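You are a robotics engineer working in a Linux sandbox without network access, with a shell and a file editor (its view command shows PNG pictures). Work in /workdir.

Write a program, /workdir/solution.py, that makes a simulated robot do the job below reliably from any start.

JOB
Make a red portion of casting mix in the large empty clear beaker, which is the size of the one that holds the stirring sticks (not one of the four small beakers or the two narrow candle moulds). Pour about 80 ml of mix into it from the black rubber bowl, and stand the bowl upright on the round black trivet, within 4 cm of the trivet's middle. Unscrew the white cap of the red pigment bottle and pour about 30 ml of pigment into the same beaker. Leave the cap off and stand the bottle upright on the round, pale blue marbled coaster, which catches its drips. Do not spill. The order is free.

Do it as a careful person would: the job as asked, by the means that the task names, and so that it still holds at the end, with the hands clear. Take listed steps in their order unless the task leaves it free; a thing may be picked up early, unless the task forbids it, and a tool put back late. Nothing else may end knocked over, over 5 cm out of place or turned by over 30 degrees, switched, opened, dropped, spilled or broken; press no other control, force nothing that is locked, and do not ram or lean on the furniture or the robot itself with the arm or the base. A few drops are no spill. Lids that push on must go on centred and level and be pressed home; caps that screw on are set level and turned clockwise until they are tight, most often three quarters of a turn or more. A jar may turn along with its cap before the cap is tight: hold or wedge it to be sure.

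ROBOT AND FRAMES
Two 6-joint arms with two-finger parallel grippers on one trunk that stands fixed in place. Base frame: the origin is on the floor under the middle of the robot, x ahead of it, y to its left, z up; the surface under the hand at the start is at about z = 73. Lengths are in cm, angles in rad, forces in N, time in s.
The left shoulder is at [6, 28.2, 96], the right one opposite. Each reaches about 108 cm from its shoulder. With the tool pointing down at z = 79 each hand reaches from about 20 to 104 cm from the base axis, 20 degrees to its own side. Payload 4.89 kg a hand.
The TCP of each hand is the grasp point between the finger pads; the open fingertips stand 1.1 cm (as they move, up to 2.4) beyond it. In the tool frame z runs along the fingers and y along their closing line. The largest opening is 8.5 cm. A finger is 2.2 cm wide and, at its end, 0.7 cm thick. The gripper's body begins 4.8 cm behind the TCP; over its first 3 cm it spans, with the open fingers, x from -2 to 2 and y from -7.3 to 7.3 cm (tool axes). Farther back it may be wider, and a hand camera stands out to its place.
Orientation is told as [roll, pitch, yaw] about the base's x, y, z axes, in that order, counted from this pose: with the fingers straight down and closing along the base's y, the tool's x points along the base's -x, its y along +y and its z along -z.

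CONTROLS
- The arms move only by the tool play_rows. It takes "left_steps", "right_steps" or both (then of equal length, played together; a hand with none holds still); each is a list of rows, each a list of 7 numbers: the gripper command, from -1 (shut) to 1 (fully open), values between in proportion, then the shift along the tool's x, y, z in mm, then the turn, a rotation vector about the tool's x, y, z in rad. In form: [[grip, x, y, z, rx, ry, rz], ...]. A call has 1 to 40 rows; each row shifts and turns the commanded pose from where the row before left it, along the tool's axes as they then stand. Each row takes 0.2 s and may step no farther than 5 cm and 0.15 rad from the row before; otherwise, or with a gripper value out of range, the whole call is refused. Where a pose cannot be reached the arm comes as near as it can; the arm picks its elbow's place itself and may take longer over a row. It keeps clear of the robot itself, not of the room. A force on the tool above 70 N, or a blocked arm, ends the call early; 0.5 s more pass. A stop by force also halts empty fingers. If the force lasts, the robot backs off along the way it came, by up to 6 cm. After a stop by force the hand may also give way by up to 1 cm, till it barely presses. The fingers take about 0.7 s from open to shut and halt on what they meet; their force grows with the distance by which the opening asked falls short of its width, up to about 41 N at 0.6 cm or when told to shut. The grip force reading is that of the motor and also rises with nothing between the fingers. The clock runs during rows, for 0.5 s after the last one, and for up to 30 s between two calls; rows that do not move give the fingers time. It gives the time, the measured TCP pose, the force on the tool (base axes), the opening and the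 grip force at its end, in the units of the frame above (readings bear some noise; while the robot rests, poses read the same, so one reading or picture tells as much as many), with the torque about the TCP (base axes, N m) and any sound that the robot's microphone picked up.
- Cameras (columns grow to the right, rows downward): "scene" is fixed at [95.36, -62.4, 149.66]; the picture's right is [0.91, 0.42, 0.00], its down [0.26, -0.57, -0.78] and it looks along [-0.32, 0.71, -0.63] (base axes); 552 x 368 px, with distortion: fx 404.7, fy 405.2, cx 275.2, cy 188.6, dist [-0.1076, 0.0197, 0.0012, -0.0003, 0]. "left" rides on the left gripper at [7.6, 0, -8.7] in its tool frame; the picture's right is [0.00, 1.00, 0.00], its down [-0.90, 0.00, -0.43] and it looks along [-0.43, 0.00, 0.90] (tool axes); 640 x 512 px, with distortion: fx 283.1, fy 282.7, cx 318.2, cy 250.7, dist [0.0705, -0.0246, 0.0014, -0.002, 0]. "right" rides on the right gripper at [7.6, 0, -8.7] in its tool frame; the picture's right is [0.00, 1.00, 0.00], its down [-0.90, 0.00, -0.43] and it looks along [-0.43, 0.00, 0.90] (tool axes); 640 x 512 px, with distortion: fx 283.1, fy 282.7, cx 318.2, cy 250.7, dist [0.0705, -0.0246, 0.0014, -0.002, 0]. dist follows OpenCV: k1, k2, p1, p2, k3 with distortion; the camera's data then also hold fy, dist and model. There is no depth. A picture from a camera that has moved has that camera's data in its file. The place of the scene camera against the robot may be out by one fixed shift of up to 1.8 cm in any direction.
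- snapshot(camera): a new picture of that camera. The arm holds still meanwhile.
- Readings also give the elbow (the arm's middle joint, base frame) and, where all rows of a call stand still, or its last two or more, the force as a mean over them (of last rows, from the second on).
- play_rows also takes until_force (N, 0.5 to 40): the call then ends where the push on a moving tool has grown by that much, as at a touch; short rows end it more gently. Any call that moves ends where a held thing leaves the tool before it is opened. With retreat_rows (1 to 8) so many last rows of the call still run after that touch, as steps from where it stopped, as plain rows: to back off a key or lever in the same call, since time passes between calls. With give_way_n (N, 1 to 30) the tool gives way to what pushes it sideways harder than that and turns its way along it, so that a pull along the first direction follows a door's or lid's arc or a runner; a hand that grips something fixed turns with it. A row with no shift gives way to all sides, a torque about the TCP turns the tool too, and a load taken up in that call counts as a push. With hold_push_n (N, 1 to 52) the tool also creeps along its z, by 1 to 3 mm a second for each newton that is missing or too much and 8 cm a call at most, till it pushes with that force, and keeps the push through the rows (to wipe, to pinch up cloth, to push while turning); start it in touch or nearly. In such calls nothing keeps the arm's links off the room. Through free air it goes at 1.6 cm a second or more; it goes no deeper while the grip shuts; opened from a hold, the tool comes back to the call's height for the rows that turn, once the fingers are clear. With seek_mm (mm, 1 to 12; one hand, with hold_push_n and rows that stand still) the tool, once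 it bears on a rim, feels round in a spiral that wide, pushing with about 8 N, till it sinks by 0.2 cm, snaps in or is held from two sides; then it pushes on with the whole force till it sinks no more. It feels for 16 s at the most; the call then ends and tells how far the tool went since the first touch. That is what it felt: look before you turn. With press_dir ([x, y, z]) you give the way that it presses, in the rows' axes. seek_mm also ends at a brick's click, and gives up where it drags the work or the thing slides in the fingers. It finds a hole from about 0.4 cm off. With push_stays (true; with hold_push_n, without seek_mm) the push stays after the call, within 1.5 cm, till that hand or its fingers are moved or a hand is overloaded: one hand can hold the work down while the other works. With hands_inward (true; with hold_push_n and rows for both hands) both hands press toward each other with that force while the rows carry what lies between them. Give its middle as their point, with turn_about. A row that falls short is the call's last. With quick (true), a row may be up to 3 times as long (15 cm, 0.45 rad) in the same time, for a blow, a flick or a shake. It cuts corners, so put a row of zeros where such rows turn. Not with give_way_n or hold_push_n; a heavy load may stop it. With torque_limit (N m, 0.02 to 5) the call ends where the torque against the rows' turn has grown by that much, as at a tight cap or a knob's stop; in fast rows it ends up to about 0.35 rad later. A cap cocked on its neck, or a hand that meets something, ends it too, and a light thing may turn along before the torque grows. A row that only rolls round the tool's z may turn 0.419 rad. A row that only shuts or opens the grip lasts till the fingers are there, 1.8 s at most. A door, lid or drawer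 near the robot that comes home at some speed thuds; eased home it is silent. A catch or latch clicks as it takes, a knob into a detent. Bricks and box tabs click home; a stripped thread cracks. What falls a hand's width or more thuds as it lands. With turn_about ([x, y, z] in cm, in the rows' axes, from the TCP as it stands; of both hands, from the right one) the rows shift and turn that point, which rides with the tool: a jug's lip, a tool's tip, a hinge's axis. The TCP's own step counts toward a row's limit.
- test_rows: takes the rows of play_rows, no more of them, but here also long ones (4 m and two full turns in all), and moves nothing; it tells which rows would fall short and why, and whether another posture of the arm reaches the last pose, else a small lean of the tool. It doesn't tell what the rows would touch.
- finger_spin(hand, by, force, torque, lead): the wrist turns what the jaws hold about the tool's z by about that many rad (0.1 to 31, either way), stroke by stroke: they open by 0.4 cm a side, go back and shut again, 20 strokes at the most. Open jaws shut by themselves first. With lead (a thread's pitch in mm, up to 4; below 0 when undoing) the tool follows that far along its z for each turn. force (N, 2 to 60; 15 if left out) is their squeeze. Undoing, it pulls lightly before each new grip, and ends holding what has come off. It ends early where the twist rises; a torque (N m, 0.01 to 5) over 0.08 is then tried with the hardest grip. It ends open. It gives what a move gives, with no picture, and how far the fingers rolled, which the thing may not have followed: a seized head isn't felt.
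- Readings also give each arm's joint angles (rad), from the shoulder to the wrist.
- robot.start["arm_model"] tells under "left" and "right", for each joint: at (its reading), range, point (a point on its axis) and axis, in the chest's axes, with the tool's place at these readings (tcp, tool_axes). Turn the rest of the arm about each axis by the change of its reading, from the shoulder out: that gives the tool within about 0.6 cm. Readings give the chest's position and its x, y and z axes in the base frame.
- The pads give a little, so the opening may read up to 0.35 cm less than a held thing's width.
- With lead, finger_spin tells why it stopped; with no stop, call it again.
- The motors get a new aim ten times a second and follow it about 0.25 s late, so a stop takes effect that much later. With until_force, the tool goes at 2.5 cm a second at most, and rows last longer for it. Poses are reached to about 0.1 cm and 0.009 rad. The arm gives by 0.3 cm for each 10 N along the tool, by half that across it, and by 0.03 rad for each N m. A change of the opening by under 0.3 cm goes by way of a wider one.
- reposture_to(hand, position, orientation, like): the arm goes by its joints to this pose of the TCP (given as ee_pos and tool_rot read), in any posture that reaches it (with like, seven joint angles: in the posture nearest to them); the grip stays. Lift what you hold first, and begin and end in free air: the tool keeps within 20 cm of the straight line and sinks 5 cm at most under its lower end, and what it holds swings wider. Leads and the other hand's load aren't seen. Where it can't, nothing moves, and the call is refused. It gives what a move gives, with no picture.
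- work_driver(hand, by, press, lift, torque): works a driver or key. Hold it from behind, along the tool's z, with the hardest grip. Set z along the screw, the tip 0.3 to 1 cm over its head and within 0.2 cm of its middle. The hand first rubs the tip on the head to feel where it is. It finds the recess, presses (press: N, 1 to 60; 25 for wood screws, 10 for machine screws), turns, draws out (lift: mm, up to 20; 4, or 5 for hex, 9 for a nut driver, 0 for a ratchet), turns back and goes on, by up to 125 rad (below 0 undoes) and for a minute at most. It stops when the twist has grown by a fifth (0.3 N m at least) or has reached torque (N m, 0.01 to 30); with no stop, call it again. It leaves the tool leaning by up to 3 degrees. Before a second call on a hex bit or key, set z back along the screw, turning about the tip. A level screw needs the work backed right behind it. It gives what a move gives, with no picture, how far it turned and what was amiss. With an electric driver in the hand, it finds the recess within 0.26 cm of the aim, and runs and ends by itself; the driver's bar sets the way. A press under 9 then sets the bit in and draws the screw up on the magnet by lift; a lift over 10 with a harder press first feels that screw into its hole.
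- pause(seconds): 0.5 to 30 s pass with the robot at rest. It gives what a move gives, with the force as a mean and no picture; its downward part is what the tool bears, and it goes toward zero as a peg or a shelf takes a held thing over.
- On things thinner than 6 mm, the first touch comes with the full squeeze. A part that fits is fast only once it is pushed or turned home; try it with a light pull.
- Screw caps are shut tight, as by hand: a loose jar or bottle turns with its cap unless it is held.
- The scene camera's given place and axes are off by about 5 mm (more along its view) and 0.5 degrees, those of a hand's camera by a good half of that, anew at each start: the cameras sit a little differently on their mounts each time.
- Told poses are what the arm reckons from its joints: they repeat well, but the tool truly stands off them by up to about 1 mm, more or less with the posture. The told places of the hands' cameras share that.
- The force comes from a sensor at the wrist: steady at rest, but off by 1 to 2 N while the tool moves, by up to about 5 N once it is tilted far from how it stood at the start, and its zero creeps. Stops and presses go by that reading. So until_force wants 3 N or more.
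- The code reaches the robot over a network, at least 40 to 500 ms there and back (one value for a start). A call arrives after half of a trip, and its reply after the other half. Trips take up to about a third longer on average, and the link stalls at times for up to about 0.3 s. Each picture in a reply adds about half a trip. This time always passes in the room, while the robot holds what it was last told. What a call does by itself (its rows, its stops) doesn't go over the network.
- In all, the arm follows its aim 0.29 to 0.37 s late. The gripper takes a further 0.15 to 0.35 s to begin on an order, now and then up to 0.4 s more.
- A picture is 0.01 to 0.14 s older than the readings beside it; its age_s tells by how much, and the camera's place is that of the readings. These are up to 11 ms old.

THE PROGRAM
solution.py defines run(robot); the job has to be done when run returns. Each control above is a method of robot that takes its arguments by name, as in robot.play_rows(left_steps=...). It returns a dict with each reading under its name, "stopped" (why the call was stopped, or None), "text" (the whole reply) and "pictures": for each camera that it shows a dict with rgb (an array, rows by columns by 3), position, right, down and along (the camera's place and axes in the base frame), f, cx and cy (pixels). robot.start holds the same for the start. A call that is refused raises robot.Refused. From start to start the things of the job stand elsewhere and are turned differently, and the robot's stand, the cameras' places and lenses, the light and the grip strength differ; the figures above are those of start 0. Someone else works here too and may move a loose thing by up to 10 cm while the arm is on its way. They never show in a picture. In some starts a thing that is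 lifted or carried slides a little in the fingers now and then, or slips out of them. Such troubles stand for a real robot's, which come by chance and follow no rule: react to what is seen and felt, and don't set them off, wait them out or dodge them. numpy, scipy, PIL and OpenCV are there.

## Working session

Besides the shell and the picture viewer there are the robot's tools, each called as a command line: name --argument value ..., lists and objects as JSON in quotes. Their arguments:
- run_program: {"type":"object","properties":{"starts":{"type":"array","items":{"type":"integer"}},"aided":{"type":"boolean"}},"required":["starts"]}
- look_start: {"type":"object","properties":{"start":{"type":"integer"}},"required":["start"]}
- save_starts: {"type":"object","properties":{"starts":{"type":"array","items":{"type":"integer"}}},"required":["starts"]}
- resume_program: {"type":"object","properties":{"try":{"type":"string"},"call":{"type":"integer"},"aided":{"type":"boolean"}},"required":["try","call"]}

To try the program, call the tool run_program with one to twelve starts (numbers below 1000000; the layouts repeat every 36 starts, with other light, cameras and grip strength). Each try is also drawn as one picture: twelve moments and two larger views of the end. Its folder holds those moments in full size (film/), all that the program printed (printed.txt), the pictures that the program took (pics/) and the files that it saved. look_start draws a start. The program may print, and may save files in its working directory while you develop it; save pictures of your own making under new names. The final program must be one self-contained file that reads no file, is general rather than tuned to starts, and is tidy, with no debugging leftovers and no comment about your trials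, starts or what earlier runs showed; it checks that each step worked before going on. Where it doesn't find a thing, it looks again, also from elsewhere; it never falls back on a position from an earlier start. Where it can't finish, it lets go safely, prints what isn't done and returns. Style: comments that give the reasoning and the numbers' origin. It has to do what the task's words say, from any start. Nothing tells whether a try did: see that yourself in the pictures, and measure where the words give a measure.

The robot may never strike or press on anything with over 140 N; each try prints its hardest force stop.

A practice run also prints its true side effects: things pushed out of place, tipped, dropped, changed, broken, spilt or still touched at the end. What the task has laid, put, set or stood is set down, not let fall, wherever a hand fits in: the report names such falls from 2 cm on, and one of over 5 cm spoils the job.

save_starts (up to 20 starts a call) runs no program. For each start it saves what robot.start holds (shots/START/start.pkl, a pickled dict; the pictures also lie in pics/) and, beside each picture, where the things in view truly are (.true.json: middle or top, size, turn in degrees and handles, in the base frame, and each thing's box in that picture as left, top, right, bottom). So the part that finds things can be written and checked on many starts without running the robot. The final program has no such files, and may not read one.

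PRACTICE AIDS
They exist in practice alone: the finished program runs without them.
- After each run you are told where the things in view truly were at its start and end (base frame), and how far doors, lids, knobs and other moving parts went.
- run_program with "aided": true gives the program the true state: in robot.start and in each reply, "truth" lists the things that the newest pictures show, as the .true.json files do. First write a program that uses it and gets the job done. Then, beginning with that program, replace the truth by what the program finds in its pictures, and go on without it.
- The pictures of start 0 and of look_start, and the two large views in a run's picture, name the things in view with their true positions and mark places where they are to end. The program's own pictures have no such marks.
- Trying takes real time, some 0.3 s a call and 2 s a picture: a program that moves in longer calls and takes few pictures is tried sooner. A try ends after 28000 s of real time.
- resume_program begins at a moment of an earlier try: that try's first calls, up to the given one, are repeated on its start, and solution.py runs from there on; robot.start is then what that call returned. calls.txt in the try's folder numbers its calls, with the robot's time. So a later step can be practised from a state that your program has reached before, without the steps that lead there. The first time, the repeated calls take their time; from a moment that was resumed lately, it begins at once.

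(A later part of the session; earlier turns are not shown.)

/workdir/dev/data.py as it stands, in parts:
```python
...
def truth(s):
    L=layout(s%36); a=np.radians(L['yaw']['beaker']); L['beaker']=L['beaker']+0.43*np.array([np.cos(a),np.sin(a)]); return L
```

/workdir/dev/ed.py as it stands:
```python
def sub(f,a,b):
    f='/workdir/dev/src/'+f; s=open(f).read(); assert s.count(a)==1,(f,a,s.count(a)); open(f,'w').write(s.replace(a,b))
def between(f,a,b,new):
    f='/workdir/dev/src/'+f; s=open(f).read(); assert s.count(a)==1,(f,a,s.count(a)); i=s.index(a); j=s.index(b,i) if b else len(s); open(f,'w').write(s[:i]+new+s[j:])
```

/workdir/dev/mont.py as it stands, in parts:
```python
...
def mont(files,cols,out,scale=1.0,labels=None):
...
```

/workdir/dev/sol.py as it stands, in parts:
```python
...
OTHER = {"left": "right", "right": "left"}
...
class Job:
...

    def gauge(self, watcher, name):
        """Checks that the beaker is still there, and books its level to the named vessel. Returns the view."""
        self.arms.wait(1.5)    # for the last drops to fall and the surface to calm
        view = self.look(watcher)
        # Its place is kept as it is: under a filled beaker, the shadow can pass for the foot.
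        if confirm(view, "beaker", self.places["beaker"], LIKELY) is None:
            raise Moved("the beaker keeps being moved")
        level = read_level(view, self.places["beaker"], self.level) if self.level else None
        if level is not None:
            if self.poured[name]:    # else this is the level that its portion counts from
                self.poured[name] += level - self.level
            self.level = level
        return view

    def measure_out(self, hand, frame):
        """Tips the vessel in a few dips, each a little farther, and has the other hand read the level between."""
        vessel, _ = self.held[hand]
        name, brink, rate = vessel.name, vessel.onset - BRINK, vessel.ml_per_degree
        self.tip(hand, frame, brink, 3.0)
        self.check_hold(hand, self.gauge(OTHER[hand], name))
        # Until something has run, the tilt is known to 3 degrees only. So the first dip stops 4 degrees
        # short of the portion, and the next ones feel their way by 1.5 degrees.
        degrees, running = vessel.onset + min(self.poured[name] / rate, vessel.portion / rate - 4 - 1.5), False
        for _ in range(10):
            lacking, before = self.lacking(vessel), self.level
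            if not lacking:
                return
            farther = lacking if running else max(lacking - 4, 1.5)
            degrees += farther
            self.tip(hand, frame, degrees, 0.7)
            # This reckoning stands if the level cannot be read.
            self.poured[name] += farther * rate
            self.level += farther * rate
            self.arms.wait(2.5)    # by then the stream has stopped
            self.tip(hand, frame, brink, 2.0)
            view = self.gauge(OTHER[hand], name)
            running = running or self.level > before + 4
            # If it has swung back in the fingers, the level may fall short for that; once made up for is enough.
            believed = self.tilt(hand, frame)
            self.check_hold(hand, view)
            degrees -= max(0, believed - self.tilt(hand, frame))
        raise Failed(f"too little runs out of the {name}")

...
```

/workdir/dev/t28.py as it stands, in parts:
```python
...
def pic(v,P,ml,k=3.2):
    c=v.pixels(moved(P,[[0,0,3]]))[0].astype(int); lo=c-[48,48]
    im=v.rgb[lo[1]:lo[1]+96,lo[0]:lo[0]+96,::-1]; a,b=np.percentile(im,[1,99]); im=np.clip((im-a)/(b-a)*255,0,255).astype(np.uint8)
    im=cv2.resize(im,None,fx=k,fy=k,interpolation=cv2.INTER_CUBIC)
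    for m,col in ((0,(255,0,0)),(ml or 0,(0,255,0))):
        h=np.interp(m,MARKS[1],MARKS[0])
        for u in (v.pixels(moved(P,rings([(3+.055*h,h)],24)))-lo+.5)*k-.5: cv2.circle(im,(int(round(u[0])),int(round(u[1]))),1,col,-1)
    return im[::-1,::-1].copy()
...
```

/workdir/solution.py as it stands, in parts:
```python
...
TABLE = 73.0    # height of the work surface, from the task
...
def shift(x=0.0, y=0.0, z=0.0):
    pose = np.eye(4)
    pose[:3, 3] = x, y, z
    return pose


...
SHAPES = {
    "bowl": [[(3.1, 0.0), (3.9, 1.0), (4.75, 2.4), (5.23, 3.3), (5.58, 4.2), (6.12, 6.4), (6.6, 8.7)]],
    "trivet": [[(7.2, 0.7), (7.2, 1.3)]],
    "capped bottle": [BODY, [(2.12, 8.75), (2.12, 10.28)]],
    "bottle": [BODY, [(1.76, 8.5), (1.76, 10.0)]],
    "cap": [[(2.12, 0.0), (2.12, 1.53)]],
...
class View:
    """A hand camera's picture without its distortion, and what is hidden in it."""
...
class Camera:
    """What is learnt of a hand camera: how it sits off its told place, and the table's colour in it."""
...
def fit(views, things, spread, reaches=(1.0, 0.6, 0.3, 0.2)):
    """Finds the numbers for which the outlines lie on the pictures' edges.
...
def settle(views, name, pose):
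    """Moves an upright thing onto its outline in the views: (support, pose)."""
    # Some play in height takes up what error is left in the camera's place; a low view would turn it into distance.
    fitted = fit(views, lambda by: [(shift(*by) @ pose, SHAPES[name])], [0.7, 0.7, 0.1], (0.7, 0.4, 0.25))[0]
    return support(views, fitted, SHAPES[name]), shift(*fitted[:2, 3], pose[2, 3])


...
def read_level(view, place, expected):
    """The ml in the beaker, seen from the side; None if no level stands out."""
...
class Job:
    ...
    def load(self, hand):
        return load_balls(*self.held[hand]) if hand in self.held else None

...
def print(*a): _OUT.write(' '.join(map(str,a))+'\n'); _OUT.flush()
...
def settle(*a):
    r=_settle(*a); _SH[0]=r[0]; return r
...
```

```bash
cd /workdir/dev; cp final_020.py /workdir/solution.py; for s in 221 222; do grep -h "dip\|read_level\|regauge.*2v\|Done" /workdir/runs/021_start$s/log.txt | sed 's/( P\[.*\] / /' | cut -c1-120; done
cat > t48.py <<'E'
from t28 import *
import glob,json,os
def gauges(r):
    d=f'/workdir/runs/{r}'; C=[l.split()[-1] for l in open(d+'/calls.txt') if l[0].isdigit()]
    P=sorted(f for f in glob.glob(d+'/pics/*.png') if not os.path.basename(f).startswith('000'))
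    idx=[i for i,c in enumerate(C) if c=='snapshot']; assert len(idx)==len(P),(len(idx),len(P))
    out=[]
    for i,f in zip(idx,P):
        if C[i-1]=='pause':
            p=json.load(open(f[:-3]+'json')); p['rgb']=cv2.imread(f)[...,::-1]; v=View(p,Camera(np.eye(4))); v.i=i; out.append(v)
    return out
if __name__=='__main__':
    ims=[];lab=[]
    for r in sys.argv[1:]:
        V=gauges(r); k=max(j for j in range(1,len(V)) if V[j].i-V[j-1].i>10); V=V[k:]
        place=settle([V[0]],'beaker',shift(*truth(int(r[9:]))['beaker'],TABLE))[1]
        for v in V:
            P=fit([v], lambda by: [(shift(*by) @ place, SHAPES["beaker"])], [0.15, 0.15, 0.2], (0.5, 0.3, 0.15))[0]; ml=read_level(v,place,100)
            ims.append(pic(v,P,ml,3.3)); lab.append('%s %.0f'%(r[9:],ml or -1)); print(r,P[:3,3].round(2),ml)
        while len(ims)%5: ims.append(ims[0]*0); lab.append('')
    mont(ims,5,'m.png',1,lab)
E
python3 t48.py 020_start221 020_start222
```

```text
90   regauge pic21 2v 0.76 0.86 [-0.01 -0.11  0.14] [ 0.3 -0.4  0.1] 0.47  
      dip 47.9 reached 47.93 by first grasp 47.93
105   read_level  44.80) -> 39.39
105   regauge pic23 2v 0.75 0.86 [0.   0.   0.03] [0.1 0.  0. ] 0.47  
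      dip 52.5 reached 52.4 by first grasp 52.34
122   read_level  80.00) -> 80.70
122   regauge pic25 2v 0.74 0.87 [-0.01  0.02  0.02] [-0.1 -0.  -0. ] 0.47  
453   read_level  80.70) -> 76.27
453   regauge pic71 2v 0.75 0.85 [-0.04 -0.   -0.08] [ 0.1  0.  -0.1] 6.67  
      dip 79.2 reached 79.03 by first grasp 79.03
467   read_level  87.07) -> 92.72
467   regauge pic73 2v 0.74 0.86 [-0.03  0.01 -0.01] [ 0.1 -0.  -0.1] 6.67  
      dip 82.1 reached 81.96 by first grasp 81.87
482   read_level  106.27) -> 107.67
482   regauge pic75 2v 0.77 0.83 [0.04 0.03 0.01] [ 0.3 -0.3 -0.2] 6.67  
Done, with 81 ml of mix and 31 ml of pigment.
91   regauge pic21 2v 0.80 0.83 [-0.04  0.03 -0.08] [-0.3  0.8 -0.4] 0.32  
      dip 47.9 reached 47.9 by first grasp 47.9
107   read_level  44.80) -> 50.95
107   regauge pic23 2v 0.82 0.82 [-0.03 -0.05 -0.03] [-0.5  0.  -0.1] 0.32  
      dip 50.7 reached 50.48 by first grasp 50.94
124   read_level  80.00) -> 78.16
124   regauge pic25 2v 0.80 0.81 [ 0.02 -0.03 -0.04] [-0.2 -0.1  0.1] 0.32  
407   read_level  78.16) -> 74.37
407   regauge pic67 2v 0.51 0.64 [-0.04  0.01  0.04] [ 0.2  0.2 -0.4] 6.56  
      dip 79.2 reached 79.57 by first grasp 79.57
422   read_level  85.17) -> 87.66
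422   regauge pic69 2v 0.53 0.64 [-0.03  0.02  0.01] [ 0.1  0.4 -0.2] 6.56  
      dip 82.3 reached 82.28 by first grasp 82.67
438   read_level  104.37) -> 103.00
438   regauge pic71 2v 0.54 0.65 [-0.01 -0.03 -0.01] [-0.1  0.   0. ] 6.56  
Done, with 78 ml of mix and 29 ml of pigment.
020_start221 [60.22 17.3  73.03] 78.16455696202526
020_start221 [60.23 17.31 73.02] 103.6666666666666
020_start221 [60.23 17.3  73.03] 106.33333333333326
020_start221 [60.23 17.32 73.03] 112.99999999999993
020_start222 [54.81  6.49 72.83] 78.16455696202526
020_start222 [54.81  6.51 72.82] 88.29113924050627
020_start222 [54.81  6.49 72.83] 105.66666666666659
020_start222 [54.8   6.48 72.86] 105.66666666666659
020_start222 [54.8   6.52 72.83] 114.33333333333327
```

View /workdir/dev/m.png

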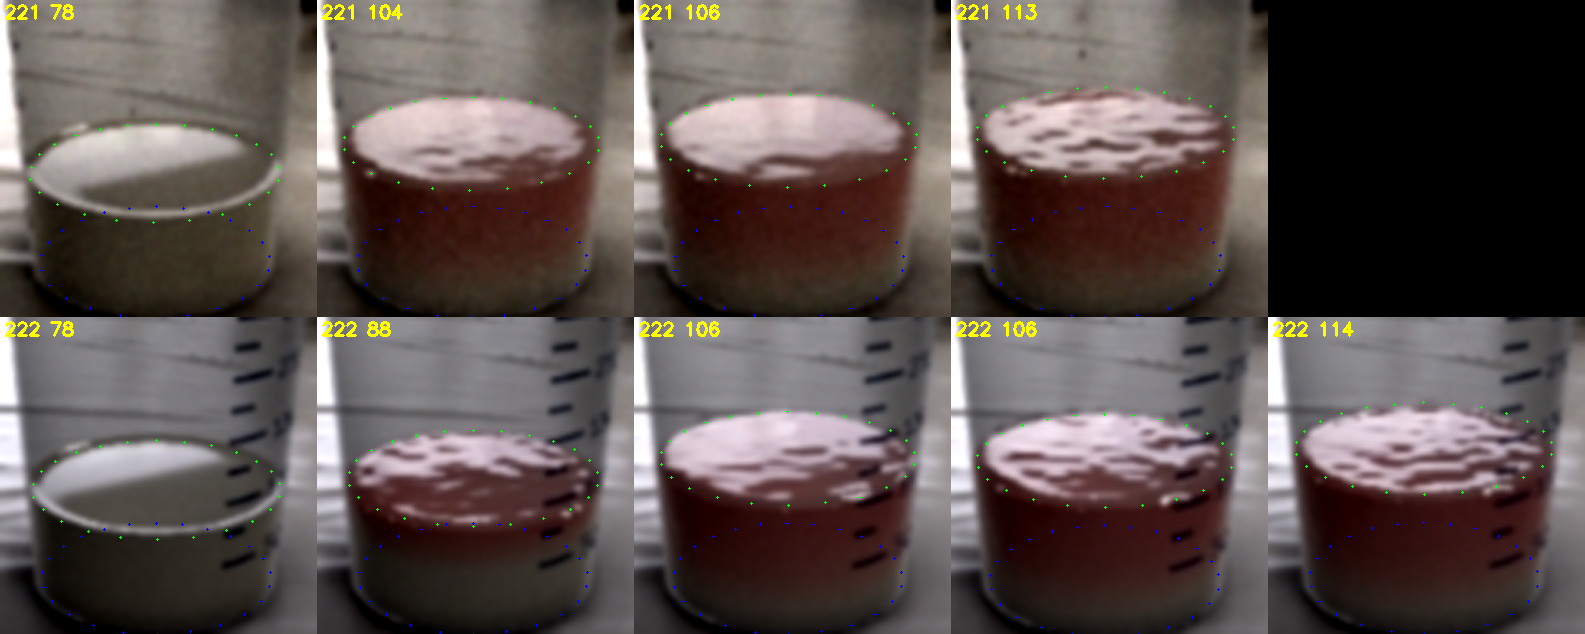

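```bash
cd /workdir/dev; python3 - <<'E'
from ed import *
sub('p4.py','def gauge(self, watcher, name):','def gauge(self, watcher, name, trust=1.0):')
sub('p4.py','''            if self.poured[name]:    # else this is the level that its portion counts from
                self.poured[name] += level - self.level
            self.level = level
''','''            surplus = trust * (level - self.level)
            self.level += surplus
            if self.poured[name]:    # else this is the level that its portion counts from
                self.poured[name] += surplus
''')
sub('p4.py','''            view = self.gauge(OTHER[hand], name)
''','''            # Glare can shift the level by a pixel, or 3 ml; for a small top-up the reckoning is as good as that.
            view = self.gauge(OTHER[hand], name, trust=0.5 if farther < 1.5 else 1.0)
''')
E
./build.sh final; awk 'length>120' sol.py; OMP_NUM_THREADS=1 python3 ks.py "range(0,3)"; md5sum /workdir/solution.py
```

```text
23cd2fb19a32fdd8f2f71df2429ec306  /workdir/solution.py
```

run_program --starts '[233,234,237,238,240,241,243,244,245,247,248,251]'

```text
start 233: the program ran to its end; ended at 499 s after 231 calls; force stops 0; side effects: none; picture: runs/022_start233/film.png
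truly, at the start (base frame, cm): rubber mixing bowl middle [57.8, -0.4, 80.3], turned 92.0 degrees; large beaker middle [89.2, -21.9, 77.9], turned 113.0 degrees; trivet top [82.3, 19.4, 74.4], turned -111.0 degrees; pigment bottle middle [62.6, -17.6, 78.0], turned 164.0 degrees; blue marbled coaster middle [33.0, -11.9, 73.5], turned -42.0 degrees; red pigment cap middle [62.6, -17.6, 82.5], turned 164.0 degrees; steel measuring jug middle [51.2, 17.2, 79.9], turned 114.0 degrees; yellow pigment cap middle [68.0, -31.5, 82.5], turned 100.0 degrees; stirring stick middle [63.3, 31.8, 80.4], turned -52.0 degrees; stirring stick middle [64.5, 30.9, 80.4], turned -22.0 degrees; stirring stick middle [62.8, 33.1, 80.4], turned -81.0 degrees; stirring stick middle [65.9, 30.7, 80.4], turned 7.0 degrees; stirring stick middle [62.9, 34.4, 80.4], turned -110.0 degrees; stirring stick middle [67.2, 31.2, 80.4], turned 37.0 degrees; stirring stick middle [63.8, 35.7, 80.4], turned -142.0 degrees; stirring stick middle [68.1, 32.5, 80.4], turned 69.0 degrees
truly, at the end (base frame, cm): rubber mixing bowl middle [82.3, 19.8, 78.8], turned 24.0 degrees; large beaker middle [89.1, -21.8, 77.9], turned 114.0 degrees; trivet top [82.3, 19.4, 74.4], turned -111.0 degrees; pigment bottle middle [33.4, -12.3, 79.0], turned -95.0 degrees; blue marbled coaster middle [33.0, -11.9, 73.5], turned -42.0 degrees; orange jar lid middle [47.5, 52.0, 81.2], turned 82.0 degrees; red jar lid middle [46.5, 43.0, 81.2], turned 70.0 degrees; yellow jar lid middle [37.0, 46.5, 81.2], turned 65.0 degrees; green jar lid middle [38.0, 55.5, 81.2], turned 90.0 degrees; powder pail middle [35.0, -56.0, 82.5], turned 110.0 degrees; pail handle middle [28.6, -58.3, 84.9], turned to 122.0 degrees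 (shut 122.0, open 0.0); wax pellet jar middle [47.5, 52.0, 77.3], turned 82.0 degrees; wax pellet jar middle [46.5, 43.0, 77.3], turned 70.0 degrees; blue jar lid middle [27.0, 51.0, 81.2], turned 75.0 degrees; wax pellet jar middle [37.0, 46.5, 77.3], turned 65.0 degrees; wax pellet jar middle [38.0, 55.5, 77.3], turned 90.0 degrees
truly, parts that move: pail handle turns from 122 (shut) to 0 (open) degrees: 122 at the start, 122 to 122 on the way, 122 at the end; tare button slides from 0 (shut) to 1 (open) mm: -0 at the start, -0 to -0 on the way, -0 at the end; unit button slides from 0 (shut) to 1 (open) mm: -0 at the start, -0 to -0 on the way, -0 at the end; timer button slides from 0 (shut) to 1 (open) mm: -0 at the start, -0 to -0 on the way, -0 at the end; power button slides from 0 (shut) to 1 (open) mm: -0 at the start, -0 to -0 on the way, -0 at the end
Done, with 78 ml of mix and 29 ml of pigment.

start 234: the program ran to its end; ended at 469 s after 244 calls; force stops 0; side effects: none; picture: runs/022_start234/film.png
truly, at the start (base frame, cm): rubber mixing bowl middle [92.2, 0.4, 80.3], turned -88.0 degrees; large beaker middle [68.5, 22.9, 77.9], turned -17.0 degrees; trivet top [62.4, -12.9, 74.4], turned 121.0 degrees; pigment bottle middle [89.3, 12.7, 78.0], turned 3.0 degrees; blue marbled coaster middle [94.1, 25.7, 73.5], turned 146.0 degrees; trivet middle [62.4, -12.9, 73.7], turned 121.0 degrees
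truly, at the end (base frame, cm): rubber mixing bowl middle [62.2, -12.8, 78.8], turned -179.0 degrees; large beaker middle [68.5, 22.9, 77.9], turned -17.0 degrees; pigment bottle middle [94.2, 25.9, 79.0], turned 163.0 degrees; blue marbled coaster middle [94.1, 25.7, 73.5], turned 146.0 degrees
truly, parts that move: timer button slides from 0 (shut) to 1 (open) mm: -0 at the start, -0 to -0 on the way, -0 at the end; power button slides from 0 (shut) to 1 (open) mm: -0 at the start, -0 to -0 on the way, -0 at the end; unit button slides from 0 (shut) to 1 (open) mm: -0 at the start, -0 to -0 on the way, -0 at the end; tare button slides from 0 (shut) to 1 (open) mm: -0 at the start, -0 to -0 on the way, -0 at the end
Done, with 76 ml of mix and 30 ml of pigment.

start 237: the program ran to its end; ended at 547 s after 253 calls; force stops 0; side effects: none; picture: runs/022_start237/film.png
truly, at the start (base frame, cm): rubber mixing bowl middle [87.2, -4.6, 80.3], turned -88.0 degrees; large beaker middle [56.8, 2.9, 77.9], turned -66.0 degrees; trivet top [52.5, -20.3, 74.4], turned -39.0 degrees; pigment bottle middle [80.9, 14.8, 78.0], turned -41.0 degrees; blue marbled coaster middle [96.4, 12.9, 73.5], turned -128.0 degrees; yellow pigment cap middle [77.0, 26.5, 82.5], turned -80.0 degrees; red pigment cap middle [80.9, 14.8, 82.5], turned -41.0 degrees; trivet middle [52.5, -20.3, 73.7], turned -39.0 degrees; blue pigment cap middle [77.5, 36.5, 82.5], turned -95.0 degrees; pigment bottle middle [77.0, 26.5, 78.0], turned -80.0 degrees
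truly, at the end (base frame, cm): rubber mixing bowl middle [52.3, -20.2, 78.8], turned -117.0 degrees; large beaker middle [56.8, 2.9, 77.9], turned -66.0 degrees; trivet top [52.5, -20.3, 74.4], turned -39.0 degrees; pigment bottle middle [96.4, 12.8, 79.0], turned -169.0 degrees; blue marbled coaster middle [96.4, 12.9, 73.5], turned -128.0 degrees; stirring stick middle [76.8, -38.9, 80.4], turned -81.0 degrees; blue pigment cap middle [77.5, 36.5, 82.5], turned -95.0 degrees; pillar candle mould middle [75.0, -49.0, 78.0], turned -90.0 degrees; stirring stick middle [77.4, -40.3, 80.4], turned -50.0 degrees; stirring stick middle [76.9, -37.5, 80.4], turned -111.0 degrees; small beaker middle [74.9, 45.8, 76.7], turned -80.0 degrees; stirring stick middle [78.5, -41.1, 80.4], turned -21.0 degrees; tabbed wick middle [71.6, -62.7, 74.0], turned 91.0 degrees; small beaker middle [76.1, 53.8, 76.7], turned -105.0 degrees; stirring stick middle [77.8, -36.2, 80.4], turned -143.0 degrees; stirring stick middle [79.9, -41.2, 80.4], turned 8.0 degrees
truly, parts that move: power button slides from 0 (shut) to 1 (open) mm: -0 at the start, -0 to -0 on the way, -0 at the end; tare button slides from 0 (shut) to 1 (open) mm: -0 at the start, -0 to -0 on the way, -0 at the end; timer button slides from 0 (shut) to 1 (open) mm: -0 at the start, -0 to -0 on the way, -0 at the end; unit button slides from 0 (shut) to 1 (open) mm: -0 at the start, -0 to -0 on the way, -0 at the end
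Done, with 78 ml of mix and 31 ml of pigment.

start 238: the program ran to its end; ended at 490 s after 230 calls; force stops 0; side effects: none; picture: runs/022_start238/film.png
truly, at the start (base frame, cm): rubber mixing bowl middle [82.2, -9.6, 80.3], turned -88.0 degrees; large beaker middle [44.2, -7.6, 77.9], turned -138.0 degrees; trivet top [51.4, -27.0, 74.4], turned -173.0 degrees; pigment bottle middle [62.7, -6.7, 78.0], turned -155.0 degrees; blue marbled coaster middle [105.4, 4.9, 73.5], turned -93.0 degrees; yellow pigment cap middle [72.0, 21.5, 82.5], turned -80.0 degrees; blue pigment cap middle [72.5, 31.5, 82.5], turned -95.0 degrees; pigment bottle middle [72.0, 21.5, 78.0], turned -80.0 degrees; red pigment cap middle [62.7, -6.7, 82.5], turned -155.0 degrees; stirring stick middle [71.9, -42.5, 80.4], turned -111.0 degrees; trivet middle [51.4, -27.0, 73.7], turned -173.0 degrees; stirring stick middle [71.8, -43.9, 80.4], turned -81.0 degrees; stirring stick middle [72.8, -41.2, 80.4], turned -143.0 degrees; stirring stick middle [72.4, -45.3, 80.4], turned -50.0 degrees; stirring stick middle [74.1, -40.7, 80.4], turned -173.0 degrees; pigment bottle middle [72.5, 31.5, 78.0], turned -95.0 degrees
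truly, at the end (base frame, cm): rubber mixing bowl middle [51.2, -26.9, 78.8], turned -107.0 degrees; large beaker middle [44.2, -7.6, 77.9], turned -138.0 degrees; trivet top [51.4, -27.0, 74.4], turned -173.0 degrees; pigment bottle middle [105.4, 4.9, 79.0], turned -154.0 degrees; blue marbled coaster middle [105.4, 4.9, 73.5], turned -93.0 degrees; stirring stick middle [71.8, -43.9, 80.4], turned -81.0 degrees; stirring stick middle [72.4, -45.3, 80.4], turned -50.0 degrees; stirring stick middle [71.9, -42.5, 80.4], turned -111.0 degrees; stirring stick middle [73.5, -46.1, 80.4], turned -21.0 degrees; stirring stick middle [72.8, -41.2, 80.4], turned -143.0 degrees; pillar candle mould middle [70.0, -54.0, 78.0], turned -90.0 degrees; stirring stick middle [74.9, -46.2, 80.4], turned 8.0 degrees; small beaker middle [71.1, 48.8, 76.7], turned -105.0 degrees; stirring stick middle [74.1, -40.7, 80.4], turned -173.0 degrees; trivet middle [51.4, -27.0, 73.7], turned -173.0 degrees; small beaker middle [69.9, 40.8, 76.7], turned -80.0 degrees
truly, parts that move: power button slides from 0 (shut) to 1 (open) mm: -0 at the start, -0 to -0 on the way, -0 at the end; tare button slides from 0 (shut) to 1 (open) mm: -0 at the start, -0 to -0 on the way, -0 at the end; timer button slides from 0 (shut) to 1 (open) mm: -0 at the start, -0 to -0 on the way, -0 at the end; unit button slides from 0 (shut) to 1 (open) mm: -0 at the start, -0 to -0 on the way, -0 at the end; dial turns from 0 (shut) to 355 (open) degrees: 0 at the start, 0 to 0 on the way, 0 at the end
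Done, with 84 ml of mix and 28 ml of pigment.

start 240: the program ran to its end; ended at 562 s after 289 calls; force stops 0; side effects: none; picture: runs/022_start240/film.png
truly, at the start (base frame, cm): rubber mixing bowl middle [82.2, -9.6, 80.3], turned -88.0 degrees; large beaker middle [48.8, -7.0, 77.9], turned -23.0 degrees; trivet top [46.9, -26.0, 74.4], turned 132.0 degrees; pigment bottle middle [64.9, 3.7, 78.0], turned 131.0 degrees; blue marbled coaster middle [100.6, 2.9, 73.5], turned -28.0 degrees; red pigment cap middle [64.9, 3.7, 82.5], turned 131.0 degrees; yellow pigment cap middle [72.0, 21.5, 82.5], turned -80.0 degrees; blue pigment cap middle [72.5, 31.5, 82.5], turned -95.0 degrees; pigment bottle middle [72.0, 21.5, 78.0], turned -80.0 degrees; stirring stick middle [72.8, -41.2, 80.4], turned -143.0 degrees; stirring stick middle [71.9, -42.5, 80.4], turned -111.0 degrees; stirring stick middle [74.1, -40.7, 80.4], turned -174.0 degrees; stirring stick middle [71.8, -43.9, 80.4], turned -81.0 degrees; trivet middle [46.9, -26.0, 73.7], turned 132.0 degrees; stirring stick middle [75.5, -41.0, 80.4], turned 158.0 degrees; pigment bottle middle [72.5, 31.5, 78.0], turned -95.0 degrees
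truly, at the end (base frame, cm): rubber mixing bowl middle [46.8, -26.2, 78.8], turned -71.0 degrees; large beaker middle [48.8, -7.0, 77.9], turned -23.0 degrees; trivet top [46.9, -26.0, 74.4], turned 132.0 degrees; pigment bottle middle [100.5, 3.0, 79.0], turned 161.0 degrees; blue marbled coaster middle [100.6, 2.9, 73.5], turned -28.0 degrees; stirring stick middle [71.8, -43.9, 80.4], turned -81.0 degrees; stirring stick middle [72.4, -45.3, 80.4], turned -50.0 degrees; stirring stick middle [71.9, -42.5, 80.4], turned -111.0 degrees; stirring stick middle [73.5, -46.1, 80.4], turned -21.0 degrees; stirring stick middle [72.8, -41.2, 80.4], turned -143.0 degrees; pillar candle mould middle [70.0, -54.0, 78.0], turned -90.0 degrees; stirring stick middle [74.9, -46.2, 80.4], turned 8.0 degrees; small beaker middle [71.1, 48.8, 76.7], turned -105.0 degrees; stirring stick middle [74.1, -40.7, 80.4], turned -174.0 degrees; small beaker middle [70.0, 40.8, 76.7], turned -80.0 degrees; trivet middle [46.9, -26.0, 73.7], turned 132.0 degrees
truly, parts that move: power button slides from 0 (shut) to 1 (open) mm: -0 at the start, -0 to -0 on the way, -0 at the end; tare button slides from 0 (shut) to 1 (open) mm: -0 at the start, -0 to -0 on the way, -0 at the end; timer button slides from 0 (shut) to 1 (open) mm: -0 at the start, -0 to -0 on the way, -0 at the end; unit button slides from 0 (shut) to 1 (open) mm: -0 at the start, -0 to -0 on the way, -0 at the end; dial turns from 0 (shut) to 355 (open) degrees: 0 at the start, 0 to 0 on the way, 0 at the end
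Setback: the bowl lies badly in the fingers
Done, with 78 ml of mix and 29 ml of pigment.

start 241: the program ran to its end; ended at 522 s after 241 calls; force stops 0; side effects: none; picture: runs/022_start241/film.png
truly, at the start (base frame, cm): rubber mixing bowl middle [87.2, -9.6, 80.3], turned -88.0 degrees; large beaker middle [50.9, -2.9, 77.9], turned -8.0 degrees; trivet top [55.5, -25.3, 74.4], turned -91.0 degrees; pigment bottle middle [89.6, 12.9, 78.0], turned 146.0 degrees; blue marbled coaster middle [101.0, -11.1, 73.5], turned 160.0 degrees; yellow pigment cap middle [77.0, 21.5, 82.5], turned -80.0 degrees; blue pigment cap middle [77.5, 31.5, 82.5], turned -95.0 degrees; pigment bottle middle [77.0, 21.5, 78.0], turned -80.0 degrees; trivet middle [55.5, -25.3, 73.7], turned -91.0 degrees; pigment bottle middle [77.5, 31.5, 78.0], turned -95.0 degrees
truly, at the end (base frame, cm): rubber mixing bowl middle [55.4, -25.5, 78.8], turned -99.0 degrees; large beaker middle [50.9, -2.9, 77.9], turned -8.0 degrees; trivet top [55.5, -25.3, 74.4], turned -91.0 degrees; pigment bottle middle [101.1, -11.1, 79.0], turned 63.0 degrees; blue marbled coaster middle [101.0, -11.1, 73.5], turned 160.0 degrees; stirring stick middle [76.8, -43.9, 80.4], turned -81.0 degrees; stirring stick middle [77.4, -45.3, 80.4], turned -50.0 degrees; stirring stick middle [76.9, -42.5, 80.4], turned -111.0 degrees; trivet middle [55.5, -25.3, 73.7], turned -91.0 degrees; stirring stick middle [78.5, -46.1, 80.4], turned -21.0 degrees; pillar candle mould middle [75.0, -54.0, 78.0], turned -90.0 degrees; stirring stick middle [77.8, -41.2, 80.4], turned -143.0 degrees; dial middle [59.0, 78.0, 77.8], turned to 0.0 degrees (shut 0.0, open 355.0); small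 beaker middle [76.1, 48.8, 76.7], turned -105.0 degrees; stirring stick middle [79.9, -46.2, 80.4], turned 8.0 degrees; stirring stick middle [79.1, -40.7, 80.4], turned -174.0 degrees
truly, parts that move: dial turns from 0 (shut) to 355 (open) degrees: 0 at the start, 0 to 0 on the way, 0 at the end; power button slides from 0 (shut) to 1 (open) mm: -0 at the start, -0 to -0 on the way, -0 at the end; tare button slides from 0 (shut) to 1 (open) mm: -0 at the start, -0 to -0 on the way, -0 at the end; timer button slides from 0 (shut) to 1 (open) mm: -0 at the start, -0 to -0 on the way, -0 at the end; unit button slides from 0 (shut) to 1 (open) mm: -0 at the start, -0 to -0 on the way, -0 at the end
Done, with 83 ml of mix and 30 ml of pigment.

start 243: the program ran to its end; ended at 534 s after 231 calls; force stops 0; side effects: none; picture: runs/022_start243/film.png
truly, at the start (base frame, cm): rubber mixing bowl middle [72.2, 0.4, 80.3], turned -88.0 degrees; large beaker middle [49.6, 5.9, 77.9], turned -90.0 degrees; trivet top [35.3, -21.9, 74.4], turned -29.0 degrees; pigment bottle middle [68.6, 21.7, 78.0], turned -106.0 degrees; blue marbled coaster middle [95.1, 10.9, 73.5], turned 143.0 degrees; yellow pigment cap middle [62.0, 31.5, 82.5], turned -80.0 degrees; red pigment cap middle [68.6, 21.7, 82.5], turned -106.0 degrees; blue pigment cap middle [62.5, 41.5, 82.5], turned -95.0 degrees; pigment bottle middle [62.0, 31.5, 78.0], turned -80.0 degrees; tare button middle [63.4, -4.7, 75.1], slid to -0.0 (shut 0.0, open 0.1); power button middle [61.8, -4.4, 74.8], slid to -0.0 (shut 0.0, open 0.1); stirring stick middle [62.8, -31.2, 80.4], turned -143.0 degrees; stirring stick middle [64.1, -30.7, 80.4], turned -174.0 degrees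; stirring stick middle [65.5, -31.0, 80.4], turned 158.0 degrees; stirring stick middle [61.9, -32.5, 80.4], turned -111.0 degrees; stirring stick middle [66.7, -31.8, 80.4], turned 128.0 degrees
truly, at the end (base frame, cm): rubber mixing bowl middle [35.1, -22.0, 78.8], turned -119.0 degrees; large beaker middle [49.6, 5.9, 77.9], turned -90.0 degrees; trivet top [35.3, -21.9, 74.4], turned -29.0 degrees; pigment bottle middle [95.1, 10.9, 79.0], turned 157.0 degrees; blue marbled coaster middle [95.1, 10.9, 73.5], turned 143.0 degrees; blue pigment cap middle [62.5, 41.5, 82.5], turned -95.0 degrees; small beaker middle [60.0, 50.8, 76.7], turned -80.0 degrees; pillar candle mould middle [60.0, -44.0, 78.0], turned -90.0 degrees; stirring stick middle [62.4, -35.3, 80.4], turned -50.0 degrees; stirring stick middle [63.5, -36.1, 80.4], turned -21.0 degrees; yellow pigment cap middle [62.0, 31.5, 82.5], turned -80.0 degrees; stirring stick middle [61.8, -33.9, 80.4], turned -81.0 degrees; tabbed wick middle [56.6, -57.7, 74.0], turned 91.0 degrees; stirring stick middle [64.9, -36.2, 80.4], turned 8.0 degrees; small beaker middle [61.1, 58.8, 76.7], turned -105.0 degrees; stirring stick middle [61.9, -32.5, 80.4], turned -111.0 degrees
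truly, parts that move: tare button slides from 0 (shut) to 1 (open) mm: -0 at the start, -0 to -0 on the way, -0 at the end; power button slides from 0 (shut) to 1 (open) mm: -0 at the start, -0 to -0 on the way, -0 at the end; unit button slides from 0 (shut) to 1 (open) mm: -0 at the start, -0 to -0 on the way, -0 at the end; timer button slides from 0 (shut) to 1 (open) mm: -0 at the start, -0 to -0 on the way, -0 at the end
Done, with 82 ml of mix and 30 ml of pigment.

start 244: the program ran to its end; ended at 463 s after 236 calls; force stops 0; side effects: none; picture: runs/022_start244/film.png
truly, at the start (base frame, cm): rubber mixing bowl middle [87.2, 0.4, 80.3], turned -88.0 degrees; large beaker middle [63.3, -2.5, 77.9], turned 16.0 degrees; trivet top [53.5, -28.4, 74.4], turned 130.0 degrees; pigment bottle middle [70.8, 18.5, 78.0], turned 161.0 degrees; blue marbled coaster middle [92.9, 34.5, 73.5], turned -180.0 degrees; trivet middle [53.5, -28.4, 73.7], turned 130.0 degrees; stirring stick middle [77.8, -31.2, 80.4], turned -143.0 degrees; stirring stick middle [76.9, -32.5, 80.4], turned -111.0 degrees; power button middle [76.8, -4.4, 74.8], slid to -0.0 (shut 0.0, open 0.1); stirring stick middle [79.1, -30.7, 80.4], turned -174.0 degrees; tare button middle [78.4, -4.7, 75.1], slid to -0.0 (shut 0.0, open 0.1); red pigment cap middle [70.8, 18.5, 82.5], turned 161.0 degrees; stirring stick middle [80.5, -31.0, 80.4], turned 158.0 degrees; stirring stick middle [77.4, -35.3, 80.4], turned -50.0 degrees; timer button middle [76.5, 4.4, 74.8], slid to -0.0 (shut 0.0, open 0.1); stirring stick middle [81.7, -31.8, 80.4], turned 128.0 degrees
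truly, at the end (base frame, cm): rubber mixing bowl middle [53.1, -28.7, 78.8], turned -119.0 degrees; large beaker middle [63.3, -2.5, 77.9], turned 16.0 degrees; trivet top [53.5, -28.4, 74.4], turned 130.0 degrees; pigment bottle middle [93.0, 34.6, 79.0], turned -114.0 degrees; blue marbled coaster middle [92.9, 34.5, 73.5], turned -180.0 degrees; trivet middle [53.5, -28.4, 73.7], turned 130.0 degrees; blue pigment cap middle [77.5, 41.5, 82.5], turned -95.0 degrees; tabbed wick middle [71.6, -57.7, 74.0], turned 91.0 degrees; small beaker middle [75.0, 50.8, 76.7], turned -80.0 degrees; pillar candle mould middle [75.0, -44.0, 78.0], turned -90.0 degrees; stirring stick middle [77.4, -35.3, 80.4], turned -50.0 degrees; stirring stick middle [76.8, -33.9, 80.4], turned -81.0 degrees; yellow pigment cap middle [77.0, 31.5, 82.5], turned -80.0 degrees; tabbed wick middle [74.0, -57.9, 74.0], turned 90.0 degrees; small beaker middle [76.1, 58.8, 76.7], turned -105.0 degrees; tabbed wick middle [72.8, -59.2, 74.0], turned -91.0 degrees
truly, parts that move: power button slides from 0 (shut) to 1 (open) mm: -0 at the start, -0 to -0 on the way, -0 at the end; tare button slides from 0 (shut) to 1 (open) mm: -0 at the start, -0 to -0 on the way, -0 at the end; timer button slides from 0 (shut) to 1 (open) mm: -0 at the start, -0 to -0 on the way, -0 at the end; unit button slides from 0 (shut) to 1 (open) mm: -0 at the start, -0 to -0 on the way, -0 at the end; pail handle turns from 122 (shut) to 0 (open) degrees: 122 at the start, 122 to 122 on the way, 122 at the end
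Done, with 81 ml of mix and 28 ml of pigment.

start 245: the program ran to its end; ended at 514 s after 247 calls; force stops 0; side effects: none; picture: runs/022_start245/film.png
truly, at the start (base frame, cm): rubber mixing bowl middle [57.8, -0.4, 80.3], turned 92.0 degrees; large beaker middle [95.7, 6.4, 77.9], turned -76.0 degrees; trivet top [84.3, 24.3, 74.4], turned 149.0 degrees; pigment bottle middle [77.1, -28.2, 78.0], turned 176.0 degrees; blue marbled coaster middle [32.6, -21.6, 73.5], turned 100.0 degrees; steel measuring jug middle [51.2, 17.3, 79.9], turned 114.0 degrees; ribbed scale mat middle [57.6, -0.4, 75.8], turned 92.0 degrees; tare button middle [66.6, 4.7, 75.1], slid to -0.0 (shut 0.0, open 0.1); stirring stick middle [64.5, 31.0, 80.4], turned -22.0 degrees; digital scale middle [60.5, -0.3, 74.3], turned 92.0 degrees; stirring stick middle [63.3, 31.8, 80.4], turned -52.0 degrees; stirring stick middle [65.8, 30.7, 80.4], turned 7.0 degrees; power button middle [68.2, 4.4, 74.8], slid to -0.0 (shut 0.0, open 0.1); stirring stick middle [62.8, 33.1, 80.4], turned -81.0 degrees; stirring stick middle [67.2, 31.2, 80.4], turned 37.0 degrees; stirring stick middle [62.9, 34.5, 80.4], turned -110.0 degrees
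truly, at the end (base frame, cm): rubber mixing bowl middle [84.4, 24.3, 78.8], turned 149.0 degrees; large beaker middle [95.7, 6.4, 77.9], turned -76.0 degrees; trivet top [84.3, 24.3, 74.4], turned 149.0 degrees; pigment bottle middle [32.7, -21.8, 79.0], turned -36.0 degrees; blue marbled coaster middle [32.6, -21.6, 73.5], turned 100.0 degrees; orange jar lid middle [47.5, 52.0, 81.2], turned 82.0 degrees; red jar lid middle [46.5, 43.0, 81.2], turned 70.0 degrees; yellow jar lid middle [37.0, 46.5, 81.2], turned 65.0 degrees; green jar lid middle [38.0, 55.5, 81.2], turned 90.0 degrees; powder pail middle [35.0, -56.0, 82.5], turned 110.0 degrees; pail handle middle [28.6, -58.3, 84.9], turned to 122.0 degrees (shut 122.0, open 0.0); wax pellet jar middle [47.5, 52.0, 77.3], turned 82.0 degrees; wax pellet jar middle [46.5, 43.0, 77.3], turned 70.0 degrees; blue jar lid middle [27.0, 51.0, 81.2], turned 75.0 degrees; wax pellet jar middle [37.0, 46.5, 77.3], turned 65.0 degrees; wax pellet jar middle [38.0, 55.5, 77.3], turned 90.0 degrees
truly, parts that move: tare button slides from 0 (shut) to 1 (open) mm: -0 at the start, -0 to -0 on the way, -0 at the end; power button slides from 0 (shut) to 1 (open) mm: -0 at the start, -0 to -0 on the way, -0 at the end; pail handle turns from 122 (shut) to 0 (open) degrees: 122 at the start, 122 to 122 on the way, 122 at the end; unit button slides from 0 (shut) to 1 (open) mm: -0 at the start, -0 to -0 on the way, -0 at the end; timer button slides from 0 (shut) to 1 (open) mm: -0 at the start, -0 to -0 on the way, -0 at the end
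Done, with 79 ml of mix and 30 ml of pigment.

start 247: the program ran to its end; ended at 526 s after 236 calls; force stops 0; side effects: none; picture: runs/022_start247/film.png
truly, at the start (base frame, cm): rubber mixing bowl middle [67.2, -4.6, 80.3], turned -88.0 degrees; large beaker middle [31.2, 14.0, 77.9], turned -133.0 degrees; trivet top [39.3, -16.3, 74.4], turned -45.0 degrees; pigment bottle middle [67.6, 8.2, 78.0], turned 102.0 degrees; blue marbled coaster middle [94.6, 9.5, 73.5], turned -161.0 degrees; yellow pigment cap middle [57.0, 26.5, 82.5], turned -80.0 degrees; blue pigment cap middle [57.5, 36.5, 82.5], turned -95.0 degrees; stirring stick middle [59.1, -35.7, 80.4], turned -174.0 degrees; stirring stick middle [57.8, -36.2, 80.4], turned -143.0 degrees; stirring stick middle [60.5, -36.0, 80.4], turned 158.0 degrees; stirring stick middle [56.9, -37.5, 80.4], turned -111.0 degrees; stirring stick middle [61.7, -36.8, 80.4], turned 128.0 degrees; stirring stick middle [62.2, -38.1, 80.4], turned 99.0 degrees; stirring stick middle [56.8, -38.9, 80.4], turned -81.0 degrees; pigment bottle middle [57.0, 26.5, 78.0], turned -80.0 degrees; pigment bottle middle [57.5, 36.5, 78.0], turned -95.0 degrees
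truly, at the end (base frame, cm): rubber mixing bowl middle [39.1, -16.4, 78.8], turned -68.0 degrees; large beaker middle [31.2, 14.0, 77.9], turned -133.0 degrees; trivet top [39.3, -16.3, 74.4], turned -45.0 degrees; pigment bottle middle [94.8, 9.4, 79.0], turned -174.0 degrees; blue marbled coaster middle [94.6, 9.5, 73.5], turned -161.0 degrees; blue pigment cap middle [57.5, 36.5, 82.5], turned -95.0 degrees; stirring stick middle [57.4, -40.3, 80.4], turned -50.0 degrees; stirring stick middle [56.8, -38.9, 80.4], turned -81.0 degrees; stirring stick middle [58.5, -41.1, 80.4], turned -21.0 degrees; stirring stick middle [56.9, -37.5, 80.4], turned -111.0 degrees; stirring stick middle [59.9, -41.2, 80.4], turned 8.0 degrees; pillar candle mould middle [55.0, -49.0, 78.0], turned -90.0 degrees; stirring stick middle [61.2, -40.7, 80.4], turned 38.0 degrees; stirring stick middle [57.8, -36.2, 80.4], turned -143.0 degrees; small beaker middle [55.0, 45.8, 76.7], turned -80.0 degrees; small beaker middle [56.1, 53.8, 76.7], turned -105.0 degrees
truly, parts that move: power button slides from 0 (shut) to 1 (open) mm: -0 at the start, -0 to -0 on the way, -0 at the end; tare button slides from 0 (shut) to 1 (open) mm: -0 at the start, -0 to -0 on the way, -0 at the end; pail handle turns from 122 (shut) to 0 (open) degrees: 122 at the start, 122 to 122 on the way, 122 at the end; unit button slides from 0 (shut) to 1 (open) mm: -0 at the start, -0 to -0 on the way, -0 at the end; timer button slides from 0 (shut) to 1 (open) mm: -0 at the start, -0 to -0 on the way, -0 at the end
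Done, with 79 ml of mix and 30 ml of pigment.

start 248: the program ran to its end; ended at 559 s after 237 calls; force stops 0; side effects: none; picture: runs/022_start248/film.png
truly, at the start (base frame, cm): rubber mixing bowl middle [72.2, 0.4, 80.3], turned -88.0 degrees; large beaker middle [39.3, 1.9, 77.9], turned -4.0 degrees; trivet top [38.2, -25.7, 74.4], turned -63.0 degrees; pigment bottle middle [65.5, 21.1, 78.0], turned -166.0 degrees; blue marbled coaster middle [90.5, 6.0, 73.5], turned 57.0 degrees; blue pigment cap middle [62.5, 41.5, 82.5], turned -95.0 degrees; yellow pigment cap middle [62.0, 31.5, 82.5], turned -80.0 degrees; pigment bottle middle [62.5, 41.5, 78.0], turned -95.0 degrees; red pigment cap middle [65.5, 21.1, 82.5], turned -166.0 degrees; pigment bottle middle [62.0, 31.5, 78.0], turned -80.0 degrees; small beaker middle [69.9, 49.8, 76.7], turned -65.0 degrees; small beaker middle [60.0, 50.8, 76.7], turned -80.0 degrees; small beaker middle [70.5, 58.3, 76.7], turned -90.0 degrees; small beaker middle [61.1, 58.8, 76.7], turned -105.0 degrees; stirring stick middle [62.8, -31.2, 80.4], turned -143.0 degrees; stirring stick middle [61.9, -32.5, 80.4], turned -111.0 degrees
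truly, at the end (base frame, cm): rubber mixing bowl middle [38.1, -25.7, 78.8], turned -119.0 degrees; large beaker middle [39.3, 1.9, 77.9], turned -4.0 degrees; trivet top [38.2, -25.7, 74.4], turned -63.0 degrees; pigment bottle middle [90.6, 5.9, 79.0], turned -16.0 degrees; blue marbled coaster middle [90.5, 6.0, 73.5], turned 57.0 degrees; blue pigment cap middle [62.5, 41.5, 82.5], turned -95.0 degrees; small beaker middle [60.0, 50.8, 76.7], turned -80.0 degrees; pillar candle mould middle [60.0, -44.0, 78.0], turned -90.0 degrees; stirring stick middle [62.4, -35.3, 80.4], turned -50.0 degrees; yellow pigment cap middle [62.0, 31.5, 82.5], turned -80.0 degrees; stirring stick middle [63.5, -36.1, 80.4], turned -21.0 degrees; stirring stick middle [61.8, -33.9, 80.4], turned -81.0 degrees; tabbed wick middle [56.6, -57.7, 74.0], turned 91.0 degrees; stirring stick middle [64.9, -36.2, 80.4], turned 8.0 degrees; small beaker middle [61.1, 58.8, 76.7], turned -105.0 degrees; stirring stick middle [61.9, -32.5, 80.4], turned -111.0 degrees
truly, parts that move: tare button slides from 0 (shut) to 1 (open) mm: -0 at the start, -0 to -0 on the way, -0 at the end; unit button slides from 0 (shut) to 1 (open) mm: -0 at the start, -0 to -0 on the way, -0 at the end; timer button slides from 0 (shut) to 1 (open) mm: -0 at the start, -0 to -0 on the way, -0 at the end; power button slides from 0 (shut) to 1 (open) mm: -0 at the start, -0 to -0 on the way, -0 at the end
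Done, with 79 ml of mix and 32 ml of pigment.

start 251: the program ran to its end; ended at 524 s after 230 calls; force stops 0; side effects: none; picture: runs/022_start251/film.png
truly, at the start (base frame, cm): rubber mixing bowl middle [72.2, 0.4, 80.3], turned -88.0 degrees; large beaker middle [42.8, 17.4, 77.9], turned 0.0 degrees; trivet top [40.1, -22.4, 74.4], turned 22.0 degrees; pigment bottle middle [62.1, 18.4, 78.0], turned -140.0 degrees; blue marbled coaster middle [90.3, 16.3, 73.5], turned -54.0 degrees; yellow pigment cap middle [62.0, 31.5, 82.5], turned -80.0 degrees; blue pigment cap middle [62.5, 41.5, 82.5], turned -95.0 degrees; red pigment cap middle [62.1, 18.4, 82.5], turned -140.0 degrees; pigment bottle middle [62.0, 31.5, 78.0], turned -80.0 degrees; pigment bottle middle [62.5, 41.5, 78.0], turned -95.0 degrees; stirring stick middle [62.8, -31.2, 80.4], turned -143.0 degrees; stirring stick middle [64.1, -30.7, 80.4], turned -174.0 degrees; tare button middle [63.4, -4.7, 75.1], slid to -0.0 (shut 0.0, open 0.1); power button middle [61.8, -4.4, 74.8], slid to -0.0 (shut 0.0, open 0.1); stirring stick middle [61.9, -32.5, 80.4], turned -111.0 degrees; stirring stick middle [65.5, -31.0, 80.4], turned 158.0 degrees
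truly, at the end (base frame, cm): rubber mixing bowl middle [39.9, -22.3, 78.8], turned -118.0 degrees; large beaker middle [42.8, 17.4, 77.9], turned 0.0 degrees; trivet top [40.1, -22.4, 74.4], turned 22.0 degrees; pigment bottle middle [90.5, 16.3, 79.0], turned -178.0 degrees; blue marbled coaster middle [90.3, 16.3, 73.5], turned -54.0 degrees; blue pigment cap middle [62.5, 41.5, 82.5], turned -95.0 degrees; small beaker middle [60.0, 50.8, 76.7], turned -80.0 degrees; pillar candle mould middle [60.0, -44.0, 78.0], turned -90.0 degrees; stirring stick middle [62.4, -35.3, 80.4], turned -50.0 degrees; stirring stick middle [63.5, -36.1, 80.4], turned -21.0 degrees; yellow pigment cap middle [62.0, 31.5, 82.5], turned -80.0 degrees; stirring stick middle [61.8, -33.9, 80.4], turned -81.0 degrees; tabbed wick middle [56.6, -57.7, 74.0], turned 91.0 degrees; stirring stick middle [64.9, -36.2, 80.4], turned 8.0 degrees; small beaker middle [61.1, 58.8, 76.7], turned -105.0 degrees; stirring stick middle [61.9, -32.5, 80.4], turned -111.0 degrees
truly, parts that move: tare button slides from 0 (shut) to 1 (open) mm: -0 at the start, -0 to -0 on the way, -0 at the end; power button slides from 0 (shut) to 1 (open) mm: -0 at the start, -0 to -0 on the way, -0 at the end; unit button slides from 0 (shut) to 1 (open) mm: -0 at the start, -0 to -0 on the way, -0 at the end; timer button slides from 0 (shut) to 1 (open) mm: -0 at the start, -0 to -0 on the way, -0 at the end
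Done, with 77 ml of mix and 29 ml of pigment.
```

```bash
cd /workdir/dev; ls /workdir/runs/022_start233/film; cat > t49.py <<'E'
from t48 import *
ims=[];lab=[]
for d in sorted(glob.glob('/workdir/runs/022_*')):
    r=d.split('/')[-1]; V=gauges(r); k=max(j for j in range(1,len(V)) if V[j].i-V[j-1].i>10); txt=r
    for first,vs in ((V[0] if r[-3:]!='240' else V[k-1],[V[k-1]]),(V[k],[V[k],V[-1]])):
        place=settle([first],'beaker',shift(*truth(int(r[9:]))['beaker'],TABLE))[1]
        for v in vs:
            P=fit([v], lambda by: [(shift(*by) @ place, SHAPES["beaker"])], [0.15, 0.15, 0.2], (0.5, 0.3, 0.15))[0]; ml=read_level(v,place,95); txt+=' %.0f'%(ml or -1)
        ims.append(pic(v,P,ml,2.6)); lab.append('%s %.0f'%(r[9:],ml or -1))
    print(txt)
mont(ims,6,'m.png',1,lab)
E
python3 t49.py
```

```text
00_0s.png
01_26s.png
02_61s.png
03_94s.png
04_117s.png
05_153s.png
06_180s.png
07_232s.png
08_274s.png
09_344s.png
10_410s.png
11_499s.png
022_start233 77 79 108
022_start234 77 76 110
022_start237 76 78 109
022_start238 85 87 115
022_start240 77 81 110
022_start241 83 83 112
022_start243 79 78 106
022_start244 81 84 112
022_start245 79 81 110
022_start247 68 75 102
022_start248 78 84 116
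022_start251 76 76 106
```

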